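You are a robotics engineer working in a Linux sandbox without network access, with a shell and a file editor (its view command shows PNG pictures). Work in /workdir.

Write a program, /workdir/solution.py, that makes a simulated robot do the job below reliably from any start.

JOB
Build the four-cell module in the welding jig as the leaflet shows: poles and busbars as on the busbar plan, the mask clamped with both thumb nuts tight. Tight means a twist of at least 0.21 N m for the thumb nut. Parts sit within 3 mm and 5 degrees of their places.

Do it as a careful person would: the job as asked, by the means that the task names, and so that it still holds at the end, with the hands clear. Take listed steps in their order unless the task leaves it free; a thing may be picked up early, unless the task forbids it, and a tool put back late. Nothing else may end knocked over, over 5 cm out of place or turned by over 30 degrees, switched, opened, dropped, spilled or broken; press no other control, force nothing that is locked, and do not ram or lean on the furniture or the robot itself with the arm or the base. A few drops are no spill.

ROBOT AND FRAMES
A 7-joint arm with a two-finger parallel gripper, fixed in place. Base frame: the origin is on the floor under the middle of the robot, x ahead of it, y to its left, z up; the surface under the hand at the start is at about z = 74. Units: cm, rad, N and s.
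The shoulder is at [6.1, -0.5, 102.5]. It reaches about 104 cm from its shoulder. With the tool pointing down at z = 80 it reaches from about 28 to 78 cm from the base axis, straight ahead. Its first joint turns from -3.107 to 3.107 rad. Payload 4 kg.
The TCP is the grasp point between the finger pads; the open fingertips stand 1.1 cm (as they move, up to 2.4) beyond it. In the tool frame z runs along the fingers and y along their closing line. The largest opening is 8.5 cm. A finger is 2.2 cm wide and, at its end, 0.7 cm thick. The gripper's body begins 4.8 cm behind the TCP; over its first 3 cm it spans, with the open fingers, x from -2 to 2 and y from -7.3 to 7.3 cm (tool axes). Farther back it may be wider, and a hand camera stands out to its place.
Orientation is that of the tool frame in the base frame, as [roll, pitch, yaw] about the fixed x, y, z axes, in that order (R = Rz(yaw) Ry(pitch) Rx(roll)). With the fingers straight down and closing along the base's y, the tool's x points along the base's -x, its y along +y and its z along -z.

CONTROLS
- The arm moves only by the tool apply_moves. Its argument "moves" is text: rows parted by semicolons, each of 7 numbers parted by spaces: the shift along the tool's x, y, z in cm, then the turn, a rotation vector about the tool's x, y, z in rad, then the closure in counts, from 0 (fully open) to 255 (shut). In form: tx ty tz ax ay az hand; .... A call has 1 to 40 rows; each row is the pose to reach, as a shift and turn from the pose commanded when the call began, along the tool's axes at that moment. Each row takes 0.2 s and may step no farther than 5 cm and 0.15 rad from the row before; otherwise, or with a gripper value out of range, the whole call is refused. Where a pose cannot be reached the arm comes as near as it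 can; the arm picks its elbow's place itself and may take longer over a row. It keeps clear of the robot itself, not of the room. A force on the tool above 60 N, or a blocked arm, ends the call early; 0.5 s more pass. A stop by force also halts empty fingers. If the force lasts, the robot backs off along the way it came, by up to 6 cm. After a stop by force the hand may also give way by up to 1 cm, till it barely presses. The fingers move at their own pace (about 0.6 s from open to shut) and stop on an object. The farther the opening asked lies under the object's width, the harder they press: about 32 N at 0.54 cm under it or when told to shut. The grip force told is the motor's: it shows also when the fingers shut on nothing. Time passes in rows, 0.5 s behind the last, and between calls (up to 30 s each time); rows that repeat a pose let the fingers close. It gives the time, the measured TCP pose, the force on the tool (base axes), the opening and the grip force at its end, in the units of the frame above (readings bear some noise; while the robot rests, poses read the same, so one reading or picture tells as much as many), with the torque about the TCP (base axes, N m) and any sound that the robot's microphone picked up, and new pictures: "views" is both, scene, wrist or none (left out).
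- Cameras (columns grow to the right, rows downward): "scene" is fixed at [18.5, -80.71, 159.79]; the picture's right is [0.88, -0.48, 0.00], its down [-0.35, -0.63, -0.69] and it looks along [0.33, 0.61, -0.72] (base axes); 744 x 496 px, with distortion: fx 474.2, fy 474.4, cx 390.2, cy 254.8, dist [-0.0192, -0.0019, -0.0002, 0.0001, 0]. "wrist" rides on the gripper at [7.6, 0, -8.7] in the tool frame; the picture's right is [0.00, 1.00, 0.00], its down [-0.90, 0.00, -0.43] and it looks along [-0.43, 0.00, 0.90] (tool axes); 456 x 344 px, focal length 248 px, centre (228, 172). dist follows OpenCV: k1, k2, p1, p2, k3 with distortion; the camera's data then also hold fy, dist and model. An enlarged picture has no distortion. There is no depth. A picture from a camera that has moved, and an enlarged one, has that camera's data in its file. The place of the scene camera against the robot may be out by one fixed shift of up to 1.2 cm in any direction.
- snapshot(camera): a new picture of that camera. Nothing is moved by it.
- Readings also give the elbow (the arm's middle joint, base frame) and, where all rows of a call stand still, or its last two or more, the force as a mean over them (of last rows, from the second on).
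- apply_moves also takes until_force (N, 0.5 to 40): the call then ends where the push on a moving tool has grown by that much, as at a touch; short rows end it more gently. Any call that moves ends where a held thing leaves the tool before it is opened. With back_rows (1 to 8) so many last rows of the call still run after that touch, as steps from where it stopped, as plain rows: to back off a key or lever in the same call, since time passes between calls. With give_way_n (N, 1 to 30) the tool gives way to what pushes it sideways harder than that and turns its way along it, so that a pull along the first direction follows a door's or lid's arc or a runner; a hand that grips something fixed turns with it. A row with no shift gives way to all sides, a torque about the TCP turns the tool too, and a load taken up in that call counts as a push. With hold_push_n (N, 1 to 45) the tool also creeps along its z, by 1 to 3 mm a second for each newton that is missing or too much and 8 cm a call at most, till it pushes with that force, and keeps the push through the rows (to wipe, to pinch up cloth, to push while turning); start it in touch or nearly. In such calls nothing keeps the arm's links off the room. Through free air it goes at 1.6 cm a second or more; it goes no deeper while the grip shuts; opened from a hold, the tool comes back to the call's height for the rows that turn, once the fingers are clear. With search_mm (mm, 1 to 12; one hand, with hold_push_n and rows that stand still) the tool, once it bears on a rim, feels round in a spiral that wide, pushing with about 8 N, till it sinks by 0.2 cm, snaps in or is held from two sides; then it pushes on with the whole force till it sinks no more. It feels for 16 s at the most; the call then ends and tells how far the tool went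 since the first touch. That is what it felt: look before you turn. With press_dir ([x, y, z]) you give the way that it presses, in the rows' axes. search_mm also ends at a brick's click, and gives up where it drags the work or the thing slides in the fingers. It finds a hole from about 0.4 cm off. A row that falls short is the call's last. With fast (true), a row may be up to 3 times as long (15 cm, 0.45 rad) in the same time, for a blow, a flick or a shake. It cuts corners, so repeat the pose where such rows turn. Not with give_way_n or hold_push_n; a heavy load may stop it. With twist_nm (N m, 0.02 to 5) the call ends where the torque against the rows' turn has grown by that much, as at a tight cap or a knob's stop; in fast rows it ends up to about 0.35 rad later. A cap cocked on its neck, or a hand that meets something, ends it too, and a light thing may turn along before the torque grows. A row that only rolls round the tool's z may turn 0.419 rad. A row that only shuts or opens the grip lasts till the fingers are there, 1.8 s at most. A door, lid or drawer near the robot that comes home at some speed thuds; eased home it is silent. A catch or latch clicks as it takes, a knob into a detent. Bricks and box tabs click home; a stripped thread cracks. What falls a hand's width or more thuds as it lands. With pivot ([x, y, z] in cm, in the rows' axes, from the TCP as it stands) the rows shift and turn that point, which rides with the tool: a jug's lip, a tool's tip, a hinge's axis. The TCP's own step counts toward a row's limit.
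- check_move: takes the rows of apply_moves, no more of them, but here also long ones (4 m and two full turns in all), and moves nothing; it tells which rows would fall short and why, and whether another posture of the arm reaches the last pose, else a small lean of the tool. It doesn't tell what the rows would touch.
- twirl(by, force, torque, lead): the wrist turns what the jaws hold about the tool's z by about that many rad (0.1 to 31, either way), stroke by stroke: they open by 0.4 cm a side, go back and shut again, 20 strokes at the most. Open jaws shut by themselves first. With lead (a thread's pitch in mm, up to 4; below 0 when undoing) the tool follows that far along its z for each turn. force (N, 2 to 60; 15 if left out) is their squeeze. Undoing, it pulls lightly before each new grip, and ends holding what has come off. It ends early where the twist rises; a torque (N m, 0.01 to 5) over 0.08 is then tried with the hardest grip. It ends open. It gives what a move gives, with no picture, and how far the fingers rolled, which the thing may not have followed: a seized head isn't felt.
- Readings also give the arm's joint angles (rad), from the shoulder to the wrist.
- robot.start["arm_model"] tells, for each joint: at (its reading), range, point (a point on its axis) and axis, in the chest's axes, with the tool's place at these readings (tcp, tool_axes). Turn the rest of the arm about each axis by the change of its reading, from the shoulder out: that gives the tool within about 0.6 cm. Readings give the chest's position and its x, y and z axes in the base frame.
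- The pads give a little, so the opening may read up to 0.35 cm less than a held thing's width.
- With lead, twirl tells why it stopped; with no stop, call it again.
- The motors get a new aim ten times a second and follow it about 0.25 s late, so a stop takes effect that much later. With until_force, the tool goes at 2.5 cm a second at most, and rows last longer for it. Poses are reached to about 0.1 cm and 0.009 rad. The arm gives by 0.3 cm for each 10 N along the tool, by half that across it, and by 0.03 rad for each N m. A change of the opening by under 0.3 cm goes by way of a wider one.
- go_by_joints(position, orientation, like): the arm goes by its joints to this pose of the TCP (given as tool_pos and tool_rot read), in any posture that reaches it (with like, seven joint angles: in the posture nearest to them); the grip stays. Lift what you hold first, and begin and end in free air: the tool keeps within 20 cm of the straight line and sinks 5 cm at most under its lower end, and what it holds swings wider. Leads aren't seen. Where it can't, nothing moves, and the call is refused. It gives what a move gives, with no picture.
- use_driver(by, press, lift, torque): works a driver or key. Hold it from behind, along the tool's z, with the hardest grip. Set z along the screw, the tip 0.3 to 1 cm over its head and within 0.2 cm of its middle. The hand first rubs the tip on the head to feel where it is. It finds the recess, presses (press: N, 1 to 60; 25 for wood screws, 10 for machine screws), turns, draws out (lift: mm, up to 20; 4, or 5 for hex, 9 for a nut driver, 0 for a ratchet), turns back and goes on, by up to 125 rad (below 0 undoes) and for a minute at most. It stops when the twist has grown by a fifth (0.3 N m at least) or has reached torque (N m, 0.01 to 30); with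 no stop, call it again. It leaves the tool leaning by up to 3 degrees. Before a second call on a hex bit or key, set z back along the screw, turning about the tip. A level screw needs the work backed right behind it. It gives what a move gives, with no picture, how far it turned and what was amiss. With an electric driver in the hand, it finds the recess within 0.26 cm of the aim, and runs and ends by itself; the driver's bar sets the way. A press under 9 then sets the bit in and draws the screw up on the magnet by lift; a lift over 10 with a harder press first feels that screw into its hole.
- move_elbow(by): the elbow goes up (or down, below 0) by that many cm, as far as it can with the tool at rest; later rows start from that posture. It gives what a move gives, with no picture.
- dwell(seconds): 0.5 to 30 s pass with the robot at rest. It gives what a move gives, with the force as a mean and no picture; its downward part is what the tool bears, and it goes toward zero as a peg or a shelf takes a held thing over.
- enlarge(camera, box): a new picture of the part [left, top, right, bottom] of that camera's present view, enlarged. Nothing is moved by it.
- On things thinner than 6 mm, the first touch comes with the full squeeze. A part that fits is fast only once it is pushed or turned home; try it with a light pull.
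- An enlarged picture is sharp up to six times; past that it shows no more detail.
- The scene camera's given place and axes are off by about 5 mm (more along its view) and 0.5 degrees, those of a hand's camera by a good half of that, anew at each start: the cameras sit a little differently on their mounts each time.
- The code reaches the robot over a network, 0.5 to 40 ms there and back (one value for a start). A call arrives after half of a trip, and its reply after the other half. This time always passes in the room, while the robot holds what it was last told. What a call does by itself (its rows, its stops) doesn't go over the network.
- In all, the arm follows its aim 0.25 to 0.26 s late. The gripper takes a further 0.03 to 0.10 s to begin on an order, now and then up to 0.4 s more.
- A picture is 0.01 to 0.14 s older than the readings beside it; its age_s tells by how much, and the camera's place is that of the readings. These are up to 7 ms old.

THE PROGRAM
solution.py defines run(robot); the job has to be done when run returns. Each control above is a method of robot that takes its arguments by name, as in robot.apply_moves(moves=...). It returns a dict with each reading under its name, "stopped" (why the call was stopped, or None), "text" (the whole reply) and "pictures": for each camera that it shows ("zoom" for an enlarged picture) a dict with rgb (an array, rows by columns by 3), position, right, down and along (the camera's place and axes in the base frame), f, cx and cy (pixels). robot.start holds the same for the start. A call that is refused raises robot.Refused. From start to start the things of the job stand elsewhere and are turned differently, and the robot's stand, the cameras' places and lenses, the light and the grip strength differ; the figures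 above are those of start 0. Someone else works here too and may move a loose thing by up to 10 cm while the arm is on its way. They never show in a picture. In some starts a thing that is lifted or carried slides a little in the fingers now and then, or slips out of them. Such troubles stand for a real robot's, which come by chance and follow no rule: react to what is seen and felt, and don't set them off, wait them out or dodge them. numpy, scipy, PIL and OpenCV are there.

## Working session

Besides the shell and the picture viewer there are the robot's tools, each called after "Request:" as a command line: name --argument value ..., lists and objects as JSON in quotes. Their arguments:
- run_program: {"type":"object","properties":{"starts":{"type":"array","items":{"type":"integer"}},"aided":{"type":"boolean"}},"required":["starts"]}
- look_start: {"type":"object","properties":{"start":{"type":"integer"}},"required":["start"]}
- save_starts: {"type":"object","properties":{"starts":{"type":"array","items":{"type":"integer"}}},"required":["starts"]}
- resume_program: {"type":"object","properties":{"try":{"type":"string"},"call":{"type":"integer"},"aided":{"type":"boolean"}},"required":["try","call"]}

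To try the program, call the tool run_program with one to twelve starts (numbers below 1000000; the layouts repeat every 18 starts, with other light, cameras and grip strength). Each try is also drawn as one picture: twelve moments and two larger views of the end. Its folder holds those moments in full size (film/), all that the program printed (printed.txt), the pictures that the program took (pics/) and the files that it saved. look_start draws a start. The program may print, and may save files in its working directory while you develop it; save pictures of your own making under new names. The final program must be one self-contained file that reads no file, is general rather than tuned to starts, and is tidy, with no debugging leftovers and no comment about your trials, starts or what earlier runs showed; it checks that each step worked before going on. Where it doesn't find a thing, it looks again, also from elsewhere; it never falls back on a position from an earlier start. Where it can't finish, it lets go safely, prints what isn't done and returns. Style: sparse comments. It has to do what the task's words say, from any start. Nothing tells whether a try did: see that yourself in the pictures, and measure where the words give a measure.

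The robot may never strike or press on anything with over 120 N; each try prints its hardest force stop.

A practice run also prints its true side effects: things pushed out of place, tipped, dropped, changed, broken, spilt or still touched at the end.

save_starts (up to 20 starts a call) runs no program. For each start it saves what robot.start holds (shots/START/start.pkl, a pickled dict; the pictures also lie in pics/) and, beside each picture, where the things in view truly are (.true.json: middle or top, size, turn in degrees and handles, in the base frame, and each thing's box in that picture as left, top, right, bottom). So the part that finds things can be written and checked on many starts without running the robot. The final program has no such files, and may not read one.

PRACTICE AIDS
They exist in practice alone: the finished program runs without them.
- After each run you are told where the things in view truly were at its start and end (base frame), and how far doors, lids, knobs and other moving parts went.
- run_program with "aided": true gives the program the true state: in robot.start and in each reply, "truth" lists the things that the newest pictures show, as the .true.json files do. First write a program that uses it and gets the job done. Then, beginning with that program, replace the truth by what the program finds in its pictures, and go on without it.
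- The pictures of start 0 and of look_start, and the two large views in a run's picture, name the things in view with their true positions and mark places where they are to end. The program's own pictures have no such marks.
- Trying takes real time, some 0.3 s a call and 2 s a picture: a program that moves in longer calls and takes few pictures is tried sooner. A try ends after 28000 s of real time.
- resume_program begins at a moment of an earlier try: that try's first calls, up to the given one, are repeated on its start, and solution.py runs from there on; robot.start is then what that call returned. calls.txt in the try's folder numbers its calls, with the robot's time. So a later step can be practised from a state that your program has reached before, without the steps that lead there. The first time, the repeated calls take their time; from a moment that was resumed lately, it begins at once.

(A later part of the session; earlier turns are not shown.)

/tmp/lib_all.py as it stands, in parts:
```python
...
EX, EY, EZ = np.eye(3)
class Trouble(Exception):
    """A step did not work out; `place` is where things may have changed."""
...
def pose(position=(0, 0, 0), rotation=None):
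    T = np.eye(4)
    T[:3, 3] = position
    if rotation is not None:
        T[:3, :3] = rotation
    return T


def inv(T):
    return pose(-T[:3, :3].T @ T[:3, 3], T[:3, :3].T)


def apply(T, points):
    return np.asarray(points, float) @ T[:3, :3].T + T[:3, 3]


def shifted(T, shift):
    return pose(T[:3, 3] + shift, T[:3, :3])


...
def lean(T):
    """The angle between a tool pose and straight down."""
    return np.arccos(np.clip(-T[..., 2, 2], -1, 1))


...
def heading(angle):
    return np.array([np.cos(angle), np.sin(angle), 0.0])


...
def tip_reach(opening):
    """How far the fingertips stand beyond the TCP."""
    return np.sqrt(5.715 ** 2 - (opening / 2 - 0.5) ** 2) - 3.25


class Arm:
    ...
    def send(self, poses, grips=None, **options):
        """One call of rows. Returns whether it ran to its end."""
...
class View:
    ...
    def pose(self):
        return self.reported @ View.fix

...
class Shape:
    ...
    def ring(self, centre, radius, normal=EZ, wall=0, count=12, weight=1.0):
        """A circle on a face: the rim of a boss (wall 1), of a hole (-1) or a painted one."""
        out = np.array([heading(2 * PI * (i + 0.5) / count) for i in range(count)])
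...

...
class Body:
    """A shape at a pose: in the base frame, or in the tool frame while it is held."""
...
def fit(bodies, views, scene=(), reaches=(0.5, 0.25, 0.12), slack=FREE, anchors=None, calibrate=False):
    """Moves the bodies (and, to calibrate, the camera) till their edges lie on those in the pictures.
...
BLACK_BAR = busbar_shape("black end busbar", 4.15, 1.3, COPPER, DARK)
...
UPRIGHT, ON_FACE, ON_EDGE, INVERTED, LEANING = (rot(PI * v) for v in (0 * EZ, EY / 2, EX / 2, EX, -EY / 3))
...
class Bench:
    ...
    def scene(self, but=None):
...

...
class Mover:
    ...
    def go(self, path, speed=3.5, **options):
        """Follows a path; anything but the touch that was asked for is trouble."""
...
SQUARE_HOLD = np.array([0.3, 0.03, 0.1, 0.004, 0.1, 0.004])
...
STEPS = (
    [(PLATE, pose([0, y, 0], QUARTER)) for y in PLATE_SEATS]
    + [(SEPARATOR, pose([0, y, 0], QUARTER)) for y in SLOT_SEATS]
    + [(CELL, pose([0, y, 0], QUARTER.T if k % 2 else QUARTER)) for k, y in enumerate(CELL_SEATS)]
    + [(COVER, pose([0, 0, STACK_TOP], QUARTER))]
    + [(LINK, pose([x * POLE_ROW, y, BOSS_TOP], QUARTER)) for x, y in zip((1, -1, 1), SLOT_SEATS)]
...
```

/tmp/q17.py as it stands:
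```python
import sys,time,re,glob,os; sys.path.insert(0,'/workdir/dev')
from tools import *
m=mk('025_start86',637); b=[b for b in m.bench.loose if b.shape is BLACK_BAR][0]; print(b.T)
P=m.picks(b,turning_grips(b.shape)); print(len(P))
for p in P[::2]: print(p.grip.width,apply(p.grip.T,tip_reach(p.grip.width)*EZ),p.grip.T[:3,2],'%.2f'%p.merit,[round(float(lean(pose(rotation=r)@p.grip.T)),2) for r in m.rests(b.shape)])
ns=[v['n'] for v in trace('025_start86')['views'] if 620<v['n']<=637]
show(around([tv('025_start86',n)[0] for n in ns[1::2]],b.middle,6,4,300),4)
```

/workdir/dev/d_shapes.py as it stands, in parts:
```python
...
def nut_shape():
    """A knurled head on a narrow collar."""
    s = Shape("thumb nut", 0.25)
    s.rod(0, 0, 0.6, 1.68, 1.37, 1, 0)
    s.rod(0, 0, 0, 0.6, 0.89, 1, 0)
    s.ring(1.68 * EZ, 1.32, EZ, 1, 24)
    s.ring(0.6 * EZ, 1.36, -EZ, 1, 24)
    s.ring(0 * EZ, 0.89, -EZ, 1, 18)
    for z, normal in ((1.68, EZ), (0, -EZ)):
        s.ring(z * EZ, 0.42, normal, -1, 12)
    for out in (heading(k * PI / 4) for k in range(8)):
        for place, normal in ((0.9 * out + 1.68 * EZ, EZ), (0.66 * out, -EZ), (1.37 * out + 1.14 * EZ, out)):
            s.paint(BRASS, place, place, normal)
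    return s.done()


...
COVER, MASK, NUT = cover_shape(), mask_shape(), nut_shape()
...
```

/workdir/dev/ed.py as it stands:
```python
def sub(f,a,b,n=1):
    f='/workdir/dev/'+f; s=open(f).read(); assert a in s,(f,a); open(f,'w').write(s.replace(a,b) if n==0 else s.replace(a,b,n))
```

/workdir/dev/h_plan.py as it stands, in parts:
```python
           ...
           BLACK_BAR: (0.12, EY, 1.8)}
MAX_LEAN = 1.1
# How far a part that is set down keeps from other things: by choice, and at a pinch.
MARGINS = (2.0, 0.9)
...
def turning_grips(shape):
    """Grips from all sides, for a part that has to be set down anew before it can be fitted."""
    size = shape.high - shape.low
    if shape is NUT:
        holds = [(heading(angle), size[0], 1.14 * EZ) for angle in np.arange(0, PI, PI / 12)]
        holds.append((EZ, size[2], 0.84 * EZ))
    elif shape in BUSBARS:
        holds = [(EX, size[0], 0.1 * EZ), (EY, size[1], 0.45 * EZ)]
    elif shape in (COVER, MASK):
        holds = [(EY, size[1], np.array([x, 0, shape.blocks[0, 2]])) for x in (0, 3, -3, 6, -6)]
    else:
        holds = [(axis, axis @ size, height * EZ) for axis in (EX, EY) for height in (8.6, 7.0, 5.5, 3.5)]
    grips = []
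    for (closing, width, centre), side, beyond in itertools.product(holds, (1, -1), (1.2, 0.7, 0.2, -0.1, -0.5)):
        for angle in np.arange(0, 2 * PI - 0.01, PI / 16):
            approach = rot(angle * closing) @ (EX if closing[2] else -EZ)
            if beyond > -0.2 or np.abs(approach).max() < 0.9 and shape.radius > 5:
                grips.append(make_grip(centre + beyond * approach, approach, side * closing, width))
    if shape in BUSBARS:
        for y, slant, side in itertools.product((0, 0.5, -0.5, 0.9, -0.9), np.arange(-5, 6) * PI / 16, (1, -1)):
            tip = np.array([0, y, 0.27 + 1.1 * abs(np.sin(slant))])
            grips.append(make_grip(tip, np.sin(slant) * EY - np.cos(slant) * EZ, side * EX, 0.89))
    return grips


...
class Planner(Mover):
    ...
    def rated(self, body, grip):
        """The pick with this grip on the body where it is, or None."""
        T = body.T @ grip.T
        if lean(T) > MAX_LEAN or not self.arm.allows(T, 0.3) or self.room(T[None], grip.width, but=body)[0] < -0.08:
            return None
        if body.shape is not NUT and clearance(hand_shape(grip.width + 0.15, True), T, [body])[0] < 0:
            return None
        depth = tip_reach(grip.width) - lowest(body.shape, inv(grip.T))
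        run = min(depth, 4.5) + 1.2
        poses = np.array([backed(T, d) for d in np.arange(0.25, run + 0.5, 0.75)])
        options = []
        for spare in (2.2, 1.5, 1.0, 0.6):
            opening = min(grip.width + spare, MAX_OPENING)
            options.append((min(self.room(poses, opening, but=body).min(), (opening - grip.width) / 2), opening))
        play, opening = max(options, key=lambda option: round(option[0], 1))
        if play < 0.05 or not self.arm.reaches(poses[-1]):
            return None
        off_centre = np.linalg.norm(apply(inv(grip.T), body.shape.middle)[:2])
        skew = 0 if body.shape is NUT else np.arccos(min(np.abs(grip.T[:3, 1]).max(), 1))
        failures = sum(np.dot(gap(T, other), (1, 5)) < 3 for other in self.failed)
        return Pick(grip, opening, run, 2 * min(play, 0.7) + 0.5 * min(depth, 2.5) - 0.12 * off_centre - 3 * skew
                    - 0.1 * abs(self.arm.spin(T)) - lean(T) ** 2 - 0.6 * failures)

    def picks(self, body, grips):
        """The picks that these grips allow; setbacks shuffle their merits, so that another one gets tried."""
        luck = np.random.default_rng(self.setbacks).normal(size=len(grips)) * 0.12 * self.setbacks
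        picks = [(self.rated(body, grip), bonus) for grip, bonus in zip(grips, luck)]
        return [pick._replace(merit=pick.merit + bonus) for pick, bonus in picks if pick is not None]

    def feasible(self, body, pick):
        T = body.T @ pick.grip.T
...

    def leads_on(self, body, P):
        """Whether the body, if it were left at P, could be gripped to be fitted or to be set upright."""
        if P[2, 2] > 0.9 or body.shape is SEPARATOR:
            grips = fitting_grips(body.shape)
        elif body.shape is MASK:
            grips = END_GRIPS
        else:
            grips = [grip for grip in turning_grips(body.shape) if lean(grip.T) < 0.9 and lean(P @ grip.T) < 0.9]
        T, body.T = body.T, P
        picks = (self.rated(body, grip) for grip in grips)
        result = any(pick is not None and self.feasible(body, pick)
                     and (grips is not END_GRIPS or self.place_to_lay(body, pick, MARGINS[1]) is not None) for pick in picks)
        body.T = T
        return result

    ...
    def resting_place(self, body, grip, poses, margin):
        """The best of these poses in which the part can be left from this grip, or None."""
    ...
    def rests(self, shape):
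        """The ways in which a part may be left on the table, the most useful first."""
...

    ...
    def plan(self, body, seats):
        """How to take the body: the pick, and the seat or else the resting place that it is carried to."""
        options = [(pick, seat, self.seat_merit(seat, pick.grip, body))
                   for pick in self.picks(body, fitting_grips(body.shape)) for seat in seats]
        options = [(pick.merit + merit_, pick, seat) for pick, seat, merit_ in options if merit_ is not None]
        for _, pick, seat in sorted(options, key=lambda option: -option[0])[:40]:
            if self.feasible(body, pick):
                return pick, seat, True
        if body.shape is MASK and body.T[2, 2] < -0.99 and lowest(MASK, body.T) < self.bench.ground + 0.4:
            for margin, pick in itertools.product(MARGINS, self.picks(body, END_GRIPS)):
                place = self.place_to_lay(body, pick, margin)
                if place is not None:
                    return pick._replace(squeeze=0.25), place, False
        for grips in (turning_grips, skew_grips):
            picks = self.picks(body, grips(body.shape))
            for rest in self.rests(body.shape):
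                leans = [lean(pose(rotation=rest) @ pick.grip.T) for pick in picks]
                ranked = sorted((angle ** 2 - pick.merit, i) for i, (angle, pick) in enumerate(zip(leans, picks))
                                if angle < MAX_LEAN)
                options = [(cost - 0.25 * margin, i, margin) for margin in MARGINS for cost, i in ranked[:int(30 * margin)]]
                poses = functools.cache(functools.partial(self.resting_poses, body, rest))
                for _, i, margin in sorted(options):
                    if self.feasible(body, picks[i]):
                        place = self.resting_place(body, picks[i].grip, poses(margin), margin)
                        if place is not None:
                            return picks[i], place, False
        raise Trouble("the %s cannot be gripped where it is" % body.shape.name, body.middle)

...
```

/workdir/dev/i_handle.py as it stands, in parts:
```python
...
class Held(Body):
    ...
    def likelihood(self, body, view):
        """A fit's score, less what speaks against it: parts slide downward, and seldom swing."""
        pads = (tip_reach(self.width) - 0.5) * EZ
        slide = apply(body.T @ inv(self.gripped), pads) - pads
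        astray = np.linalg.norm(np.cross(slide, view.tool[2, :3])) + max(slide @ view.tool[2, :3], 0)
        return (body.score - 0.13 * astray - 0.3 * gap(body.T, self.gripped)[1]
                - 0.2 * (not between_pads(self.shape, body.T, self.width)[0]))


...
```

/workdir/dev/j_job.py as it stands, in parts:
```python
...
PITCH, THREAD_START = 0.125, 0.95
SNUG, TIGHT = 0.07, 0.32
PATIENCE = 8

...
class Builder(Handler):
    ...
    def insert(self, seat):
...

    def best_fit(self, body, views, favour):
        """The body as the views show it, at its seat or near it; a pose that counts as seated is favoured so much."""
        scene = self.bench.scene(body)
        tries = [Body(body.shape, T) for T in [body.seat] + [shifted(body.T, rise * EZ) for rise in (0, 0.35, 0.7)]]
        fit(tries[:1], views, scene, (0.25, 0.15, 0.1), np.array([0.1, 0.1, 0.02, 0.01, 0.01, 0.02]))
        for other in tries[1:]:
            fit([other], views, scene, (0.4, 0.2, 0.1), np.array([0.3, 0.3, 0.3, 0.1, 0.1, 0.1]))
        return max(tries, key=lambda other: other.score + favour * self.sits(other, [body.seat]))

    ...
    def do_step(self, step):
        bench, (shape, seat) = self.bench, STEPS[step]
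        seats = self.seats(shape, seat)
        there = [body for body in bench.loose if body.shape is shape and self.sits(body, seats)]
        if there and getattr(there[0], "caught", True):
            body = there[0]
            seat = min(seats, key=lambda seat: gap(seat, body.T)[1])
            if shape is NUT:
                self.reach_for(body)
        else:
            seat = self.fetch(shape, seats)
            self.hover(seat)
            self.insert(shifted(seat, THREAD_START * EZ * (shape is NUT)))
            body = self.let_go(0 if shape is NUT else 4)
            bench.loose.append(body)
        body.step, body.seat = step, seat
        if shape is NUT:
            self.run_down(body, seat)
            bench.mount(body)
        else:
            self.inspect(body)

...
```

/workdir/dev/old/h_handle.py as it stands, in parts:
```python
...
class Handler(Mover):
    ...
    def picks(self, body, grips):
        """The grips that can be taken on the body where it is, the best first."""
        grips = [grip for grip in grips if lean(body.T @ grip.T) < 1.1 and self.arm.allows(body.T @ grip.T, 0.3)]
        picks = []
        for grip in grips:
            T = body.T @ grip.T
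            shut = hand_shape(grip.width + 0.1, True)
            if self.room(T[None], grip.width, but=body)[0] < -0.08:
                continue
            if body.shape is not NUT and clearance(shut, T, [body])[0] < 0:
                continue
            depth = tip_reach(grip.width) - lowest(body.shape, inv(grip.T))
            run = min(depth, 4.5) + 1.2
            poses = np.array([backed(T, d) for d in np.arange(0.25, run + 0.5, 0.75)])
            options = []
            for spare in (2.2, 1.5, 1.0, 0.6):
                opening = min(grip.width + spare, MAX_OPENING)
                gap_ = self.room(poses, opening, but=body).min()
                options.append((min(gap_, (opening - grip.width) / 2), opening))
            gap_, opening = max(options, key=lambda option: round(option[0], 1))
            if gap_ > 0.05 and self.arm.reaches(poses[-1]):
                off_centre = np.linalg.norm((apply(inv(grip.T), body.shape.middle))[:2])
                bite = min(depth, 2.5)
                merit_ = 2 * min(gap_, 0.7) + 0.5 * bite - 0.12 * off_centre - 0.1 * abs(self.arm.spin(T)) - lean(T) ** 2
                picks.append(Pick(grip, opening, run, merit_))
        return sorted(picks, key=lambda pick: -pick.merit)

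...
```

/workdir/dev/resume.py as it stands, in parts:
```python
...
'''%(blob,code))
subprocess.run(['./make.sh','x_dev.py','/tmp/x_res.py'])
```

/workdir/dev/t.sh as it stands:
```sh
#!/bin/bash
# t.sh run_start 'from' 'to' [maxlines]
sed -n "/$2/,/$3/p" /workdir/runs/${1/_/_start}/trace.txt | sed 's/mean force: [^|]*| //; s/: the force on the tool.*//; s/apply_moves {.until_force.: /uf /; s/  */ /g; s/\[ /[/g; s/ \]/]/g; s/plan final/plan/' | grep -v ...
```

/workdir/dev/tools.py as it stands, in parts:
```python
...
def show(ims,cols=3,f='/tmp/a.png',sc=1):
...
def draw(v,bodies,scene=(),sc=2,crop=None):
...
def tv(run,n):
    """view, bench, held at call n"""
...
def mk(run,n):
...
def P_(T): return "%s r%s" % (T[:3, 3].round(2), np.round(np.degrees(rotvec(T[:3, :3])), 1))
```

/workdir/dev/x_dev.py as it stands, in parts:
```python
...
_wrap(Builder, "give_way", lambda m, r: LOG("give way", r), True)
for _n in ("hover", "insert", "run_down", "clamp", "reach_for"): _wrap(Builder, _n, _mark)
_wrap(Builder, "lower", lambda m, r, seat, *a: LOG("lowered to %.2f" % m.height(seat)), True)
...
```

```bash
cd /workdir/dev; export OMP_NUM_THREADS=1; W=210 ./t.sh 025_87 '1115.4' 'END' 70 | grep -v "confirm cell" ; cat /tmp/q15.py
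```

```text
1115.4 #674 TROUBLE nut_gap the thumb nut is not seen on its stud
1115.4 #674 recover 
1115.4 #674 look_again 
1133.5 #691 confirm thumb nut False [56. -21.66 89.71] r[0.1 -0. -0.] 0.00
1133.5 #691 search_table
1166.8 #712 seek thumb nut 1 16179 ['[77.74 -52.21 74.46] r[8.5 46.9 125.8] 0.52'] cpu 3
1166.8 #712 STEP 17 thumb nut [-0.803, 0.518, -0.096, 0.89, 0.044, 1.735, 2.046]
1166.8 #712 plan False open 4.2/2.7 run 2.8 lean 0.51/0.79 spin -2.17 merit 1.12 to [71.5 -17.5 73.99] r[0. 0. 45.]
1166.8 #712 take thumb nut[77.74 -52.21 74.46] r[8.5 46.9 125.8] 
1166.8 #712 plan False open 4.2/2.7 run 2.8 lean 0.51/0.79 spin -2.17 merit 1.12 to [71.5 -17.5 73.99] r[0. 0. 45.]
1178.4 #715 confirm thumb nut True [79.09 -51.34 74.89] r[138.3 -23.9 -5.9] 0.48
1178.4 #715 TROUBLE plan the thumb nut cannot be gripped where it is
1178.4 #715 recover 
1178.4 #715 look_again 
1195.9 #732 confirm thumb nut True [78.37 -52.31 74.] r[-22.9 -34.6 -113.5] 0.43
1195.9 #732 STEP 17 thumb nut [-0.623, 0.97, -0.087, 0.714, 0.101, 0.995, 2.135]
1195.9 #732 TROUBLE plan the thumb nut cannot be gripped where it is
1195.9 #732 make_way thumb nut[78.37 -52.31 74.] r[-22.9 -34.6 -113.5] 
1195.9 #732 TROUBLE mount what seemed a thumb nut cannot be gripped
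1195.9 #732 recover 
1195.9 #732 STEP 17 thumb nut [-0.623, 0.97, -0.087, 0.714, 0.101, 0.995, 2.135]
1195.9 #732 look_again 
1215.2 #749 seek thumb nut 1 1196 ['[78.02 -50.65 75.36] r[-5.7 124.6 -124.6] 0.54'] cpu 1
1215.2 #749 plan False open 3.3/2.7 run 3.0 lean 0.56/0.56 spin -0.71 merit 1.97 to [42.28 -20.18 75.36] r[-57.1 -85.5 85.5]
1215.2 #749 take thumb nut[78.02 -50.65 75.36] r[-5.7 124.6 -124.6] 
1215.2 #749 plan False open 3.3/2.7 run 3.0 lean 0.56/0.56 spin -0.71 merit 1.97 to [42.28 -20.18 75.36] r[-57.1 -85.5 85.5]
1221.5 #752 confirm thumb nut True [78. -50.63 75.36] r[-5.5 124.7 -124.7] 0.68
1221.5 #752 plan False open 3.7/2.7 run 3.0 lean 0.56/0.56 spin -0.71 merit 1.90 to [42.28 -20.18 75.36] r[-57.1 -85.5 85.5]
1226.4 #756 confirm thumb nut True [77.97 -50.68 75.36] r[-5.9 124.5 -124.5] 0.78
1226.4 #756 confirm thumb nut True [78. -50.67 75.36] r[-5.5 124.7 -124.7] 0.75
1231.8 #759 set_down 
1233.6 #760 apply_moves {} [73.67 -49.04 89.93] F [0.6 -0.8 -3.7] w 0.0 joints allow a turn about the tool's z of: [2.443, -3.84] | heard: thud | stopped in row 7: the held thing left the tool; the commanded po
1233.6 #760 TROUBLE set_down the thumb nut slipped out of the fingers
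1233.6 #760 recover 
1233.6 #760 look_again 
1236.9 #762 SHORT 3 [73.67 -49.04 89.93] r[-115.5 112.7 -37.7] got [74.05 -49.28 93.29] r[-115.4 111.7 -41.] [-0.632, 1.094, 0.302, 0.56, -0.564, 1.026, -0.656] elbow: [36.38, -22.78, 121.76]
1254.3 #778 seek thumb nut 1 1256 ['[78.06 -39.98 74.72] r[45.7 -40.1 -88.] 0.77'] cpu 1
1254.3 #778 STEP 17 thumb nut [-0.611, 0.812, -0.028, 1.037, 0.037, 0.827, 2.162]
1254.3 #778 plan False open 4.9/2.7 run 2.5 lean 0.56/0.39 spin -2.05 merit 2.14 to [71.5 -17.5 73.99] r[0. 0. 22.5]
1254.3 #778 take thumb nut[78.06 -39.98 74.72] r[45.7 -40.1 -88.] 
1254.3 #778 plan False open 4.9/2.7 run 2.5 lean 0.56/0.39 spin -2.05 merit 2.14 to [71.5 -17.5 73.99] r[0. 0. 22.5]
1266.4 #781 confirm thumb nut True [78.13 -39.96 74.69] r[46. -40.3 -87.8] 0.74
1266.4 #781 plan False open 4.9/2.7 run 2.5 lean 0.57/0.39 spin -2.03 merit 2.02 to [71.5 -17.5 73.99] r[0. 0. 22.5]
1271.5 #785 confirm thumb nut True [78.27 -39.97 74.62] r[46. -39.8 -87.8] 0.76
1271.5 #785 confirm thumb nut True [78.2 -39.97 74.64] r[45.9 -40.4 -87.9] 0.82
1277.0 #788 set_down 
1282.0 #789 apply_moves {} [72.14 -19.33 96.2] F [0.1 0.7 1.] w 0.01 joints allow a turn about the tool's z of: [2.618, -4.363] | heard: thud | stopped in row 22: the held thing left the tool; the commanded pos
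1282.0 #789 TROUBLE set_down the thumb nut slipped out of the fingers
1282.0 #789 recover 
1282.0 #789 look_again 
1301.2 #806 seek thumb nut 1 1263 ['[73.69 -21.21 75.67] r[157.5 -87.1 0.] 0.68'] cpu 1
1301.2 #806 STEP 17 thumb nut [-0.272, 0.869, -0.01, 0.742, 0.012, 1.435, 2.175]
1301.2 #806 plan False open 4.9/2.7 run 2.5 lean 0.59/0.98 spin -1.46 merit 1.44 to [71.18 -18.28 75.36] r[22.9 114.9 114.9]
1301.2 #806 take thumb nut[73.69 -21.21 75.67] r[157.5 -87.1 0.] 
1301.2 #806 plan False open 4.9/2.7 run 2.5 lean 0.59/0.98 spin -1.46 merit 1.44 to [71.18 -18.28 75.36] r[22.9 114.9 114.9]
1316.6 #809 confirm thumb nut True [73.73 -21.2 75.67] r[157.5 -87.1 -0.] 0.83
1316.6 #809 plan False open 4.9/2.7 run 2.5 lean 0.59/0.98 spin -1.46 merit 1.44 to [71.18 -18.28 75.36] r[22.9 114.9 114.9]
1323.8 #813 confirm thumb nut True [73.69 -21.24 75.67] r[-157.5 87.1 0.] 0.83
1323.8 #813 confirm thumb nut True [73.72 -21.22 75.67] r[157.5 -87.1 -0.] 0.85
1329.2 #816 set_down 
1335.6 #817 apply_moves {} [71.19 -19.76 95.75] F [-0.1 0.6 0.1] w 0.0 joints allow a turn about the tool's z of: [4.363, -1.92] | heard: thud | stopped in row 30: the held thing left the tool; the commanded po
1335.6 #817 TROUBLE set_down the thumb nut slipped out of the fingers
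1335.6 #817 recover 
1335.6 #817 look_again 
1355.2 #834 seek thumb nut 1 1251 ['[71.72 -6.82 74.97] r[-77.4 41.4 -38.] 0.43'] cpu 1
1355.2 #834 STEP 17 thumb nut [0.253, 0.763, 1.068, 1.375, -0.826, 1.138, -1.606]
1355.2 #834 plan False open 4.9/2.7 run 2.5 lean 0.14/0.20 spin 0.75 merit 3.25 to [72.09 -6.09 75.36] r[-84.9 -35.2 35.2]
1355.2 #834 take thumb nut[71.72 -6.82 74.97] r[-77.4 41.4 -38.] 
1355.2 #834 plan False open 4.9/2.7 run 2.5 lean 0.14/0.20 spin 0.75 merit 3.25 to [72.09 -6.09 75.36] r[-84.9 -35.2 35.2]
1365.3 #837 confirm thumb nut False [71.72 -6.82 74.97] r[-77.4 41.4 -38.] 0.43
import sys,time,re,glob; sys.path.insert(0,'/workdir/dev')
import collections
tot=collections.Counter(); sl=collections.Counter()
for f in sorted(glob.glob('/workdir/runs/0[12][0-9]_*/trace.txt')):
    if f.split('/')[3][:3] not in('018','020','021','025'): continue
    plan=None; t0=None; ns=0; L=open(f).read().split('\n')
    for i,l in enumerate(L):
        if 'plan final' in l: plan=re.sub(r'.*plan final | merit.*','',l)
        g=re.match(r'\s*(\S+) #(\d+)\s+take ([a-z ]+)',l)
        if g: name=g[3]; t0=None
        g=re.match(r'\s*(\S+) #(\d+)\s+(hover|set_down)',l)
        if g and t0 is None: t0=float(g[1]); tot[name,plan[:5]]+=1
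        if 'TROUBLE' in l and 'slipped' in l:
            sl[name,plan[:5]]+=1
            m=re.search(r'(\[[^\]]*\]) F.*row (\d+)',L[i-1])
            print(f.split('/')[3][:12],l.split()[1],name,plan,'dt %.1f'%(float(l.split()[0])-(t0 or 0)),m and m[1],m and m[2])
for k in sorted(tot): print(k,sl[k],'/',tot[k])
```

```bash
cd /workdir/dev; export OMP_NUM_THREADS=1; python - <<'EOF'
from ed import sub
sub('d_shapes.py','s.ring(1.68 * EZ, 1.32, EZ, 1, 24)','s.ring(1.68 * EZ, 1.29, EZ, 1, 24)')
sub('i_handle.py','return (body.score - 0.13 * astray - 0.3','return (body.score - max(0.13, 0.8 / self.shape.radius) * astray - 0.3')
sub('h_plan.py','''        off_centre = np.linalg.norm(apply(inv(grip.T), body.shape.middle)[:2])
        skew = 0 if body.shape is NUT else np.arccos(min(np.abs(grip.T[:3, 1]).max(), 1))
''','''        off_centre = np.linalg.norm(apply(inv(grip.T), body.shape.middle)[:2])
        bite, skew = min(depth, 2.5), np.arccos(min(np.abs(grip.T[:3, 1]).max(), 1))
        if body.shape is NUT:
            # The round head is lost as soon as its widest line slides off the pads.
            reserve = tip_reach(grip.width) - apply(inv(grip.T), NUT_HEAD)[2] + 0.54 * np.abs(grip.T[2, 1:3]).sum()
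            bite, skew = 3 * min(reserve, 1.3) - 1.5, 0
''')
sub('h_plan.py','0.5 * min(depth, 2.5) - 0.12 * off_centre','0.5 * bite - 0.12 * off_centre')
sub('h_plan.py','holds = [(heading(angle), size[0], 1.14 * EZ)','holds = [(heading(angle), size[0], NUT_HEAD)')
sub('h_plan.py','MAX_LEAN = 1.1\n','NUT_HEAD = 1.14 * EZ\nMAX_LEAN = 1.1\n')
sub('h_plan.py','* 0.12 * self.setbacks','* 0.12 * min(self.setbacks, 2.5)')
sub('j_job.py','''    def best_fit(self''','''    def feel_stud(self, seat):
        """Makes sure that the stud is in the held nut, which then cannot be moved sideways."""
        arm = self.arm
        for _ in range(2):
            T = shifted(arm.aim, 0.08 * EZ)
            free = self.go([T, shifted(T, 0.4 * T[:3, 1])], 0.08, until_force=3.5)
            self.go([T], 0.2)
            if not free:
                self.held.T = self.held.anchor = inv(T) @ seat
                return
            if arm.send([T] * 3, hold_push_n=6, search_mm=6):
                break
        self.go([shifted(arm.aim, 1.5 * EZ)], 0.4)
        raise Trouble("the thumb nut does not find its stud")

    def best_fit(self''')
sub('j_job.py','''            self.insert(shifted(seat, THREAD_START * EZ * (shape is NUT)))
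''','''            goal = shifted(seat, THREAD_START * EZ * (shape is NUT))
            self.insert(goal)
            if shape is NUT:
                self.feel_stud(goal)
''')
sub('j_job.py','PATIENCE = 8','PATIENCE = 12')
sub('x_dev.py','for _n in ("hover", "insert",','for _n in ("feel_stud", "hover", "insert",')
EOF
sed -i 's/637)/636)/' /tmp/q17.py; python /tmp/q17.py; W=200 ./t.sh 025_86 'STEP 14' 'END' 60 | grep -v "confirm cell"
```

```text
[[  0.481   0.832  -0.277  40.708]
 [  0.74   -0.555  -0.38  -34.305]
 [ -0.47   -0.022  -0.882  75.826]
 [  0.      0.      0.      1.   ]]
10
1.8 [-0.038  0.     0.358] [0.383 0.    0.924] 0.63 [2.75, 1.57, 1.57]
1.8 [-0.071  0.     0.379] [0.707 0.    0.707] 0.73 [2.36, 1.57, 1.57]
1.8 [-0.092  0.     0.412] [0.924 0.    0.383] 0.44 [1.96, 1.57, 1.57]
1.8 [-0.056  0.     0.367] [0.556 0.    0.831] 0.95 [2.55, 1.57, 1.57]
1.8 [-0.083  0.     0.394] [0.831 0.    0.556] 0.71 [2.16, 1.57, 1.57]
 941.4 #592 STEP 14 black end busbar [-0.065, 0.25, -0.134, 1.733, 0.037, 1.159, 0.501]
 941.4 #592 plan True open 4.0/1.8 run 2.2 lean 0.00/0.00 spin -0.72 merit 1.82 to [44.41 -6.96 86.58] r[0.1 0. 90.]
 941.4 #592 take black end busbar[33.53 -31.51 75.79] r[0. -0. -90.1] 
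 941.4 #592 plan True open 4.0/1.8 run 2.2 lean 0.00/0.00 spin -0.72 merit 1.82 to [44.41 -6.96 86.58] r[0.1 0. 90.]
 947.3 #595 confirm black end busbar True [33.53 -31.49 75.79] r[-0. -0. -90.1] 0.81
 947.3 #595 plan True open 4.0/1.8 run 2.2 lean 0.00/0.00 spin -0.72 merit 1.82 to [44.41 -6.96 86.58] r[0.1 0. 90.]
 951.7 #599 confirm black end busbar True [33.52 -31.5 75.79] r[-0. -0. -89.9] 0.85
 951.7 #599 confirm black end busbar True [33.52 -31.49 75.78] r[-0. -0. -90.] 0.86
 956.5 #602 hover 
 959.4 #603 apply_moves {} [37.44 -26.76 95.5] F [-0.6 -0.2 -0.6] w 0.0 joints allow a turn about the tool's z of: [4.014, -4.363] | heard: thud | stopped in row 12: the held thing left the tool; the 
 959.4 #603 TROUBLE hover the black end busbar slipped out of the fingers
 959.4 #603 recover 
 959.4 #603 look_again 
 979.2 #620 seek black end busbar 1 2466 ['[40.71 -34.3 75.83] r[144.3 77.7 -37.] 0.76'] cpu 3
 979.2 #620 STEP 14 black end busbar [-0.932, 0.202, -0.321, 1.892, 0.091, 0.96, 2.063]
 979.2 #620 TROUBLE plan the black end busbar cannot be gripped where it is
 979.2 #620 make_way black end busbar[40.71 -34.3 75.83] r[144.3 77.7 -37.] 
 979.2 #620 take black end busbar[40.71 -34.3 75.83] r[144.3 77.7 -37.] 
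 979.2 #620 TROUBLE plan the black end busbar cannot be gripped where it is
 979.2 #620 recover 
 979.2 #620 look_again 
1000.1 #637 confirm black end busbar True [40.7 -34.32 75.85] r[143.3 77.5 -36.6] 0.75
1000.1 #637 STEP 14 black end busbar [-0.201, 0.194, 0.749, 2.019, -0.265, 0.703, -1.888]
1000.1 #637 TROUBLE plan the black end busbar cannot be gripped where it is
1000.1 #637 make_way black end busbar[40.7 -34.32 75.85] r[143.3 77.5 -36.6] 
1000.1 #637 TROUBLE mount what seemed a black end busbar cannot be gripped
1000.1 #637 recover 
1000.1 #637 STEP 14 black end busbar [-0.201, 0.194, 0.749, 2.019, -0.265, 0.703, -1.888]
1000.1 #637 look_again 
1017.6 #654 seek black end busbar 1 2459 ['[40.7 -34.32 75.86] r[143.5 77.6 -36.8] 0.63'] cpu 3
1017.6 #654 TROUBLE plan the black end busbar cannot be gripped where it is
1017.6 #654 make_way black end busbar[40.7 -34.32 75.86] r[143.5 77.6 -36.8] 
1017.6 #654 take black end busbar[40.7 -34.32 75.86] r[143.5 77.6 -36.8] 
1017.6 #654 TROUBLE plan the black end busbar cannot be gripped where it is
1017.6 #654 recover 
1017.6 #654 look_again 
1037.2 #671 confirm black end busbar True [40.7 -34.33 75.81] r[144.1 78. -35.9] 0.76
1037.2 #671 STEP 14 black end busbar [-0.267, 0.188, 0.67, 2.014, -0.244, 0.7, -1.908]
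1037.2 #671 TROUBLE plan the black end busbar cannot be gripped where it is
1037.2 #671 make_way black end busbar[40.7 -34.33 75.81] r[144.1 78. -35.9] 
1037.2 #671 take black end busbar[40.7 -34.33 75.81] r[144.1 78. -35.9] 
1037.2 #671 TROUBLE plan the black end busbar cannot be gripped where it is
1037.2 #671 recover 
1037.2 #671 look_again 
1054.0 #688 confirm black end busbar True [40.69 -34.31 75.85] r[143.5 77.4 -36.9] 0.72
1054.0 #688 STEP 14 black end busbar [-1.019, 0.377, -0.374, 1.665, 0.175, 1.028, 2.004]
1054.0 #688 TROUBLE plan the black end busbar cannot be gripped where it is
1054.0 #688 make_way black end busbar[40.69 -34.31 75.85] r[143.5 77.4 -36.9] 
1054.0 #688 TROUBLE mount what seemed a black end busbar cannot be gripped
1054.0 #688 recover 
1054.0 #688 STEP 14 black end busbar [-1.019, 0.377, -0.374, 1.665, 0.175, 1.028, 2.004]
1054.0 #688 look_again 
1071.8 #705 seek black end busbar 1 2460 ['[40.71 -34.33 75.81] r[144. 78. -36.1] 0.63'] cpu 3
1071.8 #705 TROUBLE plan the black end busbar cannot be gripped where it is
1071.8 #705 make_way black end busbar[40.71 -34.33 75.81] r[144. 78. -36.1] 
1071.8 #705 take black end busbar[40.71 -34.33 75.81] r[144. 78. -36.1] 
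1071.8 #705 TROUBLE plan the black end busbar cannot be gripped where it is
1071.8 #705 recover 
1071.8 #705 look_again 
1092.2 #722 confirm black end busbar True [40.7 -34.32 75.83] r[143.3 77.6 -36.4] 0.78
```

View /tmp/a.png

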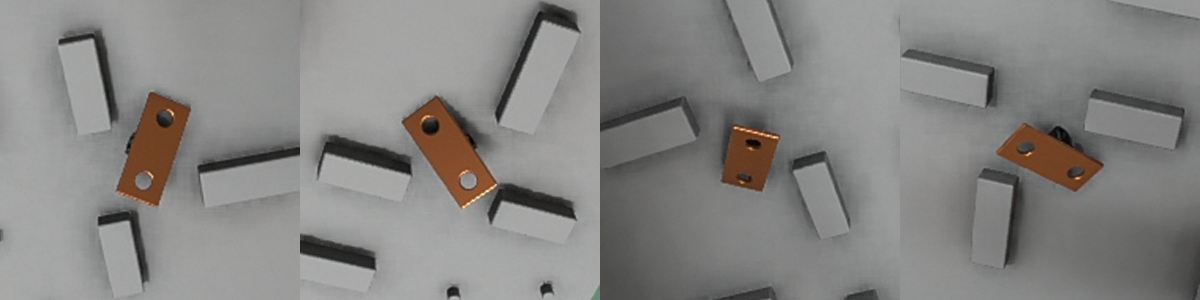

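```bash
cd /workdir/dev; export OMP_NUM_THREADS=1; python - <<'EOF'
from ed import sub
sub('h_plan.py','''            grips = [grip for grip in turning_grips(body.shape) if lean(grip.T) < 0.9 and lean(P @ grip.T) < 0.9]
''','''            better = [pose(rotation=rest) for rest in ([UPRIGHT] if P[2, 2] > -0.5 else [ON_EDGE, ON_EDGE.T])]
            grips = [grip for grip in turning_grips(body.shape)
                     if lean(P @ grip.T) < 0.9 and min(lean(rest @ grip.T) for rest in better) < 0.9]
''')
sub('h_plan.py','could be gripped to be fitted or to be set upright."""','could be gripped to be fitted or to be turned a better way up."""')
sub('h_plan.py','''        for grips in (turning_grips, skew_grips):
            picks = self.picks(body, grips(body.shape))
            for rest in self.rests(body.shape):
                leans = [lean(pose(rotation=rest) @ pick.grip.T) for pick in picks]
                ranked = sorted((angle ** 2 - pick.merit, i) for i, (angle, pick) in enumerate(zip(leans, picks))
                                if angle < MAX_LEAN)
                options = [(cost - 0.25 * margin, i, margin) for margin in MARGINS for cost, i in ranked[:int(30 * margin)]]
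                poses = functools.cache(functools.partial(self.resting_poses, body, rest))
                for _, i, margin in sorted(options):
                    if self.feasible(body, picks[i]):
                        place = self.resting_place(body, picks[i].grip, poses(margin), margin)
                        if place is not None:
                            return picks[i], place, False
''','''        # A part that is hemmed in may first have to be moved to a bare place just as it lies.
        kinds = (turning_grips, skew_grips)
        picks_of = functools.cache(lambda grips: self.picks(body, grips(body.shape)))
        for grips, rest in [*itertools.product(kinds, self.rests(body.shape)), *itertools.product(kinds, [body.T[:3, :3]])]:
            picks = picks_of(grips)
            leans = [lean(pose(rotation=rest) @ pick.grip.T) for pick in picks]
            ranked = sorted((angle ** 2 - pick.merit, i) for i, (angle, pick) in enumerate(zip(leans, picks))
                            if angle < MAX_LEAN)
            options = [(cost - 0.25 * margin, i, margin) for margin in MARGINS for cost, i in ranked[:int(30 * margin)]]
            poses = functools.cache(functools.partial(self.resting_poses, body, rest))
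            for _, i, margin in sorted(options):
                if self.feasible(body, picks[i]):
                    place = self.resting_place(body, picks[i].grip, poses(margin), margin)
                    if place is not None:
                        return picks[i], place, False
''')
EOF
cat > /tmp/q19.py <<'EOF'
import sys,time,re,glob,os; sys.path.insert(0,'/workdir/dev')
from tools import *
m=mk('025_start86',636); b=[b for b in m.bench.loose if b.shape is BLACK_BAR][0]
seats=m.seats(*STEPS[14])
for i in range(5):
    t=time.time(); p,g,f=m.plan(b,seats); print(p.grip.width,'%.2f %.2f'%(lean(b.T@p.grip.T),lean(g@p.grip.T)),P_(g),f,time.time()-t); b.T=g
    if f: break
EOF
python /tmp/q19.py; for k in 75 81 89; do echo == $k; W=200 ./t.sh 025_$k 'STEP 13' 'STEP 14' 400 | grep -E "hold|lowered|left at|TROUBLE|give|inspect|plan" | head -20; done
```

```text
== 75
 805.5 #529 plan True open 4.0/1.8 run 2.2 lean 0.00/0.00 spin -0.77 merit 1.81 to [54.37 -10.13 86.57] r[-0.1 0. -90.]
 805.5 #529 plan True open 4.0/1.8 run 2.2 lean 0.00/0.00 spin -0.77 merit 1.81 to [54.37 -10.13 86.57] r[-0.1 0. -90.]
 809.6 #532 plan True open 4.0/1.8 run 2.2 lean 0.00/0.00 spin -0.77 merit 1.81 to [54.37 -10.13 86.57] r[-0.1 0. -90.]
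 823.9 #542 hold [-0.3 -0. 2.93] pitch 0.7 0.86 jig [-1.57 6.25 15.08] up [-0.07 -0.58] yaw -89.8 w 1.79 F [0.3 0.2 0.1]
 826.5 #545 hold [-0.3 -0. 2.93] pitch 0.6 0.80 jig [-1.54 5.88 12.43] up [-0.04 0.1] yaw -89.8 w 1.79 F [0. -0.8 -0.1]
 830.0 #547 lowered to 0.33
 831.0 #549 hold [-0.32 -0. 2.92] pitch 1.8 0.82 jig [-1.69 5.78 11.73] up [-0.02 -1.07] yaw -89.8 w 1.79 F [-0.7 0. -1.5]
 832.0 #550 give way False
 834.5 #554 hold [-0.31 -0. 2.93] pitch 1.0 0.82 jig [-1.64 5.84 12.16] up [0.05 0.87] yaw -90.3 w 1.79 F [-0.4 -0.1 -0.1]
 837.8 #556 lowered to 0.30
 838.8 #558 hold [-0.35 0. 2.92] pitch 4.8 0.80 jig [-1.67 5.87 11.7] up [0.03 -2.91] yaw -90.3 w 1.79 F [0.1 -0.7 -0.4]
 839.8 #559 give way False
 842.9 #561 left at [-1.65 5.85 11.71] r[2.4 2.4 -90.3]
 849.3 #566 inspect red end busbar [0.29 -0.05 0.71] r[0.2 2.8 -0.1] 0.79 ev 124 views 2
 849.3 #566 TROUBLE inspect the red end busbar is not down in its seat
 849.3 #566 plan True open 3.3/1.8 run 2.2 lean 0.05/0.00 spin -1.30 merit 1.86 to [54.37 -10.13 86.57] r[-0.1 0. -90.]
 849.3 #566 plan True open 3.3/1.8 run 2.2 lean 0.05/0.00 spin -1.30 merit 1.86 to [54.37 -10.13 86.57] r[-0.1 0. -90.]
 854.7 #569 plan True open 4.0/1.8 run 2.2 lean 0.00/0.00 spin -1.36 merit 1.85 to [54.37 -10.13 86.57] r[-0.1 0. -90.]
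 866.2 #579 hold [0.07 0. 2.57] pitch -2.6 0.80 jig [-1.62 5.79 15.58] up [0.08 2.84] yaw -90.1 w 1.81 F [-0.2 -0.3 -0.1]
 868.7 #582 hold [0.07 0. 2.57] pitch -2.6 0.86 jig [-1.59 5.79 12.42] up [-0.15 0.23] yaw -90.1 w 1.81 F [0.1 -0.1 -0.6]
== 81
 811.0 #583 plan True open 4.0/1.8 run 2.2 lean 0.00/0.00 spin -0.92 merit 1.80 to [54.43 -0.14 86.59] r[0. -0. -89.9]
 811.0 #583 plan True open 4.0/1.8 run 2.2 lean 0.00/0.00 spin -0.92 merit 1.80 to [54.43 -0.14 86.59] r[0. -0. -89.9]
 815.1 #586 plan True open 4.0/1.8 run 2.2 lean 0.00/0.00 spin -0.92 merit 1.80 to [54.43 -0.14 86.59] r[0. -0. -89.9]
 827.0 #594 TROUBLE hover the red end busbar slipped out of the fingers
 849.1 #613 plan True open 4.0/1.8 run 2.2 lean 0.00/0.00 spin -0.92 merit 1.90 to [54.43 -0.14 86.59] r[0. -0. -89.9]
 849.1 #613 plan True open 4.0/1.8 run 2.2 lean 0.00/0.00 spin -0.92 merit 1.90 to [54.43 -0.14 86.59] r[0. -0. -89.9]
 859.5 #616 plan True open 4.0/1.8 run 2.2 lean 0.00/0.00 spin -0.92 merit 1.90 to [54.43 -0.14 86.59] r[0. -0. -89.9]
 874.0 #626 hold [-0.43 -0.01 2.86] pitch 1.1 0.86 jig [-1.51 6.22 15.01] up [0. -0.92] yaw -89.9 w 1.75 F [-0.1 1.1 0.3]
 876.5 #629 hold [-0.43 -0.01 2.87] pitch 1.1 0.79 jig [-1.6 5.84 12.33] up [-0.14 0.27] yaw -89.9 w 1.75 F [-0.2 0.3 0.1]
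 879.9 #631 lowered to 0.30
 880.9 #633 hold [-0.49 -0. 2.85] pitch 5.0 0.79 jig [-1.63 5.9 11.7] up [-0.1 -3.66] yaw -89.9 w 1.75 F [-0.6 0.5 0.7]
 882.0 #634 give way False
 884.7 #638 hold [-0.43 -0.01 2.87] pitch 1.3 0.84 jig [-1.53 5.79 12.18] up [-0.03 3.72] yaw -90.4 w 1.75 F [-0.1 0. 0.2]
 886.7 #641 hold [-0.43 -0.01 2.87] pitch 1.3 0.80 jig [-1.6 5.89 12.17] up [0.08 -0.1] yaw -90.3 w 1.75 F [0. 0.4 0.3]
 889.8 #643 lowered to 0.27
 890.8 #645 hold [-0.47 -0.01 2.85] pitch 4.0 0.82 jig [-1.58 5.9 11.66] up [0.08 -2.87] yaw -90.3 w 1.75 F [-0.6 0.3 0.4]
 891.9 #646 give way False
 894.8 #648 left at [-1.6 5.93 11.68] r[2.2 2.4 -90.3]
 901.3 #653 inspect red end busbar [0.3 0.08 0.78] r[1.9 1.8 -0.5] 0.80 ev 112 views 2
 901.3 #653 TROUBLE inspect the red end busbar is not down in its seat
== 89
 681.2 #443 plan False open 6.4/4.2 run 2.7 lean 0.46/0.39 spin -0.93 merit 1.81 to [59.5 -18.5 73.96] r[0. 0. 0.]
 681.2 #443 plan False open 6.4/4.2 run 2.7 lean 0.46/0.39 spin -0.93 merit 1.81 to [59.5 -18.5 73.96] r[0. 0. 0.]
 688.9 #446 plan False open 6.4/4.2 run 2.7 lean 0.26/0.59 spin -1.52 merit 1.91 to [59.5 -18.5 73.96] r[0. 0. 0.]
 705.4 #456 hold [-0.25 -0.01 2.11] pitch 31.8 0.85 jig [13.7 -2.21 2.73] up [-0.07 1.98] yaw 0.0 w 4.19 F [-0.5 0.2 -0.9]
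 712.9 #460 left at [13.55 -2.5 -0.59] r[-0. -0. 0.3]
 712.9 #460 plan True open 4.0/1.8 run 2.2 lean 0.00/0.00 spin 0.34 merit 1.57 to [44.35 -10.07 86.57] r[0. 0.1 -90.]
 718.5 #463 plan True open 4.0/1.8 run 2.2 lean 0.00/0.00 spin 0.26 merit 1.58 to [44.35 -10.07 86.57] r[0. 0.1 -90.]
 733.3 #473 hold [0.01 -0. 2.58] pitch -1.0 0.85 jig [-1.83 6.01 15.32] up [-0.08 0.99] yaw -90.0 w 1.79 F [0.5 -0.2 0.1]
 735.9 #476 hold [0.02 -0. 2.57] pitch -1.2 0.81 jig [-1.59 5.83 12.32] up [-0.05 0.23] yaw -89.9 w 1.79 F [0.2 0. -0.8]
 739.0 #478 lowered to 0.10
 741.9 #480 left at [-1.64 5.85 11.5] r[-0.2 -0.2 -89.9]
 748.3 #485 inspect red end busbar [0.02 -0.14 0.31] r[-1.8 3.8 -0.2] 0.75 ev 120 views 2
 748.3 #485 TROUBLE inspect the red end busbar is not down in its seat
 748.3 #485 plan True open 3.3/1.8 run 2.2 lean 0.07/0.00 spin -1.23 merit 1.42 to [44.35 -10.07 86.57] r[0. 0.1 -90.]
 748.3 #485 plan True open 3.3/1.8 run 2.2 lean 0.07/0.00 spin -1.23 merit 1.42 to [44.35 -10.07 86.57] r[0. 0.1 -90.]
 753.9 #488 plan True open 3.3/1.8 run 2.2 lean 0.00/0.00 spin -1.31 merit 1.81 to [44.35 -10.07 86.57] r[0. 0.1 -90.]
 765.5 #498 hold [-0.11 0.01 3.05] pitch 0.1 0.85 jig [-1.64 6.09 14.95] up [-0.09 -0.4] yaw -89.9 w 1.78 F [0.8 0. 0.1]
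 768.0 #501 hold [-0.1 0. 3.04] pitch 0.0 0.82 jig [-1.69 5.79 12.56] up [0.25 0.12] yaw -90.4 w 1.78 F [-0.9 0.4 -0.4]
 769.9 #504 hold [-0.11 0. 3.05] pitch 0.1 0.81 jig [-1.63 5.94 12.36] up [-0.06 -0.36] yaw -89.9 w 1.78 F [0.9 0.7 0.7]
 773.5 #506 lowered to -0.05Traceback (most recent call last):
  File "/tmp/q19.py", line 6, in <module>
    t=time.time(); p,g,f=m.plan(b,seats); print(p.grip.width,'%.2f %.2f'%(lean(b.T@p.grip.T),lean(g@p.grip.T)),P_(g),f,time.time()-t); b.T=g
                         ~~~~~~^^^^^^^^^
  File "/tmp/lib_all.py", line 1846, in plan
    raise Trouble("the %s cannot be gripped where it is" % body.shape.name, body.middle)
lib_all.Trouble: the black end busbar cannot be gripped where it is
```

```bash
cd /workdir/dev; export OMP_NUM_THREADS=1; cat > /tmp/q20.py <<'EOF'
import sys,time,re; sys.path.insert(0,'/workdir/dev')
from tools import *
ims=[];im2=[];im0=[]
for run,n in (('025_start75',542),('025_start81',626),('025_start89',498)):
    v,B,h=tv(run,n); g=Body(h.shape,h.T.copy(),True); h=tv(run,n+1)[2]; tv(run,n)
    fit([g],[v],B.scene(),(.5,.25,.1),SQUARE_HOLD); fit([h],[v],B.scene(),(.25,.1),SQUARE_HOLD)
    print(run,h.T[:3,3],h.score,g.T[:3,3],g.score)
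    c=lambda i:i[60:460,110:580]
    ims.append(c(draw(v,[h],[],1.5))); im2.append(c(draw(v,[g],[],1.5))); im0.append(c(draw(v,[],[],1.5)))
show(im0+ims+im2,3,sc=.85)
EOF
python /tmp/q20.py; grep -h -A12 "STEP 1[34]" ../runs/025*/trace.txt | grep -B1 " insert" | grep hold | cut -c1-70
```

```text
025_start75 [-0.305 -0.002  2.943] 0.852019786357455 [-0.053  0.006  2.571] 0.7616451844364016
025_start81 [-0.433 -0.009  2.869] 0.8550759650991554 [-0.235  0.001  2.561] 0.7911172770556608
025_start89 [-0.105  0.007  3.047] 0.8522670848421641 [0.172 0.012 2.585] 0.7747063165741731
 867.7 #554   hold [-0.08 -0.    2.57] pitch -0.7 0.82 jig [-1.56  5.9
 717.1 #471   hold [-0.01  0.01  2.58] pitch -0.8 0.78 jig [-1.62  6.0
 762.3 #504   hold [ 0.03 -0.01  2.57] pitch -0.1 0.82 jig [-1.63 -5.8
 695.1 #449   hold [-0.02 -0.01  2.59] pitch -1.5 0.85 jig [-1.62  5.9
 735.0 #476   hold [ 0.07 -0.01  2.58] pitch -0.3 0.77 jig [-1.6  -5.8
 823.9 #542   hold [-0.3  -0.    2.93] pitch 0.7 0.86 jig [-1.57  6.25
 866.2 #579   hold [0.07 0.   2.57] pitch -2.6 0.80 jig [-1.62  5.79 1
 916.8 #619   hold [-0.05 -0.01  2.58] pitch 0.1 0.82 jig [-1.62 -5.97
 798.0 #526   hold [ 0.12 -0.    2.59] pitch -1.0 0.83 jig [-1.52  5.8
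 837.0 #551   hold [ 0.04 -0.01  2.58] pitch 1.1 0.78 jig [-1.7  -5.96
 672.3 #437   hold [ 0.01 -0.    2.57] pitch -0.4 0.84 jig [-1.63  5.9
 711.0 #463   hold [ 0.01 -0.01  2.59] pitch 0.2 0.83 jig [-1.61 -5.84
 874.0 #626   hold [-0.43 -0.01  2.86] pitch 1.1 0.86 jig [-1.51  6.22
 946.0 #683   hold [0.11 0.   2.57] pitch -0.6 0.84 jig [-1.6   5.8  1
1000.4 #725   hold [-0.05 -0.01  2.57] pitch 0.0 0.76 jig [-1.6  -6.02
 779.1 #495   hold [-0.03  0.01  2.58] pitch -1.2 0.79 jig [-1.71  6.0
 818.6 #522   hold [ 0.09 -0.    2.59] pitch 0.2 0.84 jig [-1.49 -5.78
 924.5 #577   hold [-0.1   0.    2.57] pitch -0.9 0.85 jig [-1.56  5.9
 709.2 #475   hold [-0.15 -0.    2.85] pitch -0.2 0.83 jig [-1.57  5.9
 751.9 #506   hold [0.07 0.   2.59] pitch -1.2 0.78 jig [-1.67 -5.91 1
 765.5 #498   hold [-0.11  0.01  3.05] pitch 0.1 0.85 jig [-1.64  6.09
 806.4 #526   hold [-0.05 -0.    2.58] pitch 0.2 0.86 jig [-1.67 -5.84
 897.8 #619   hold [0.05 0.01 2.59] pitch -3.6 0.78 jig [-1.56  5.93 1
 947.5 #659   hold [-0.08  0.01  2.55] pitch 0.0 0.76 jig [-1.76 -6.  
```

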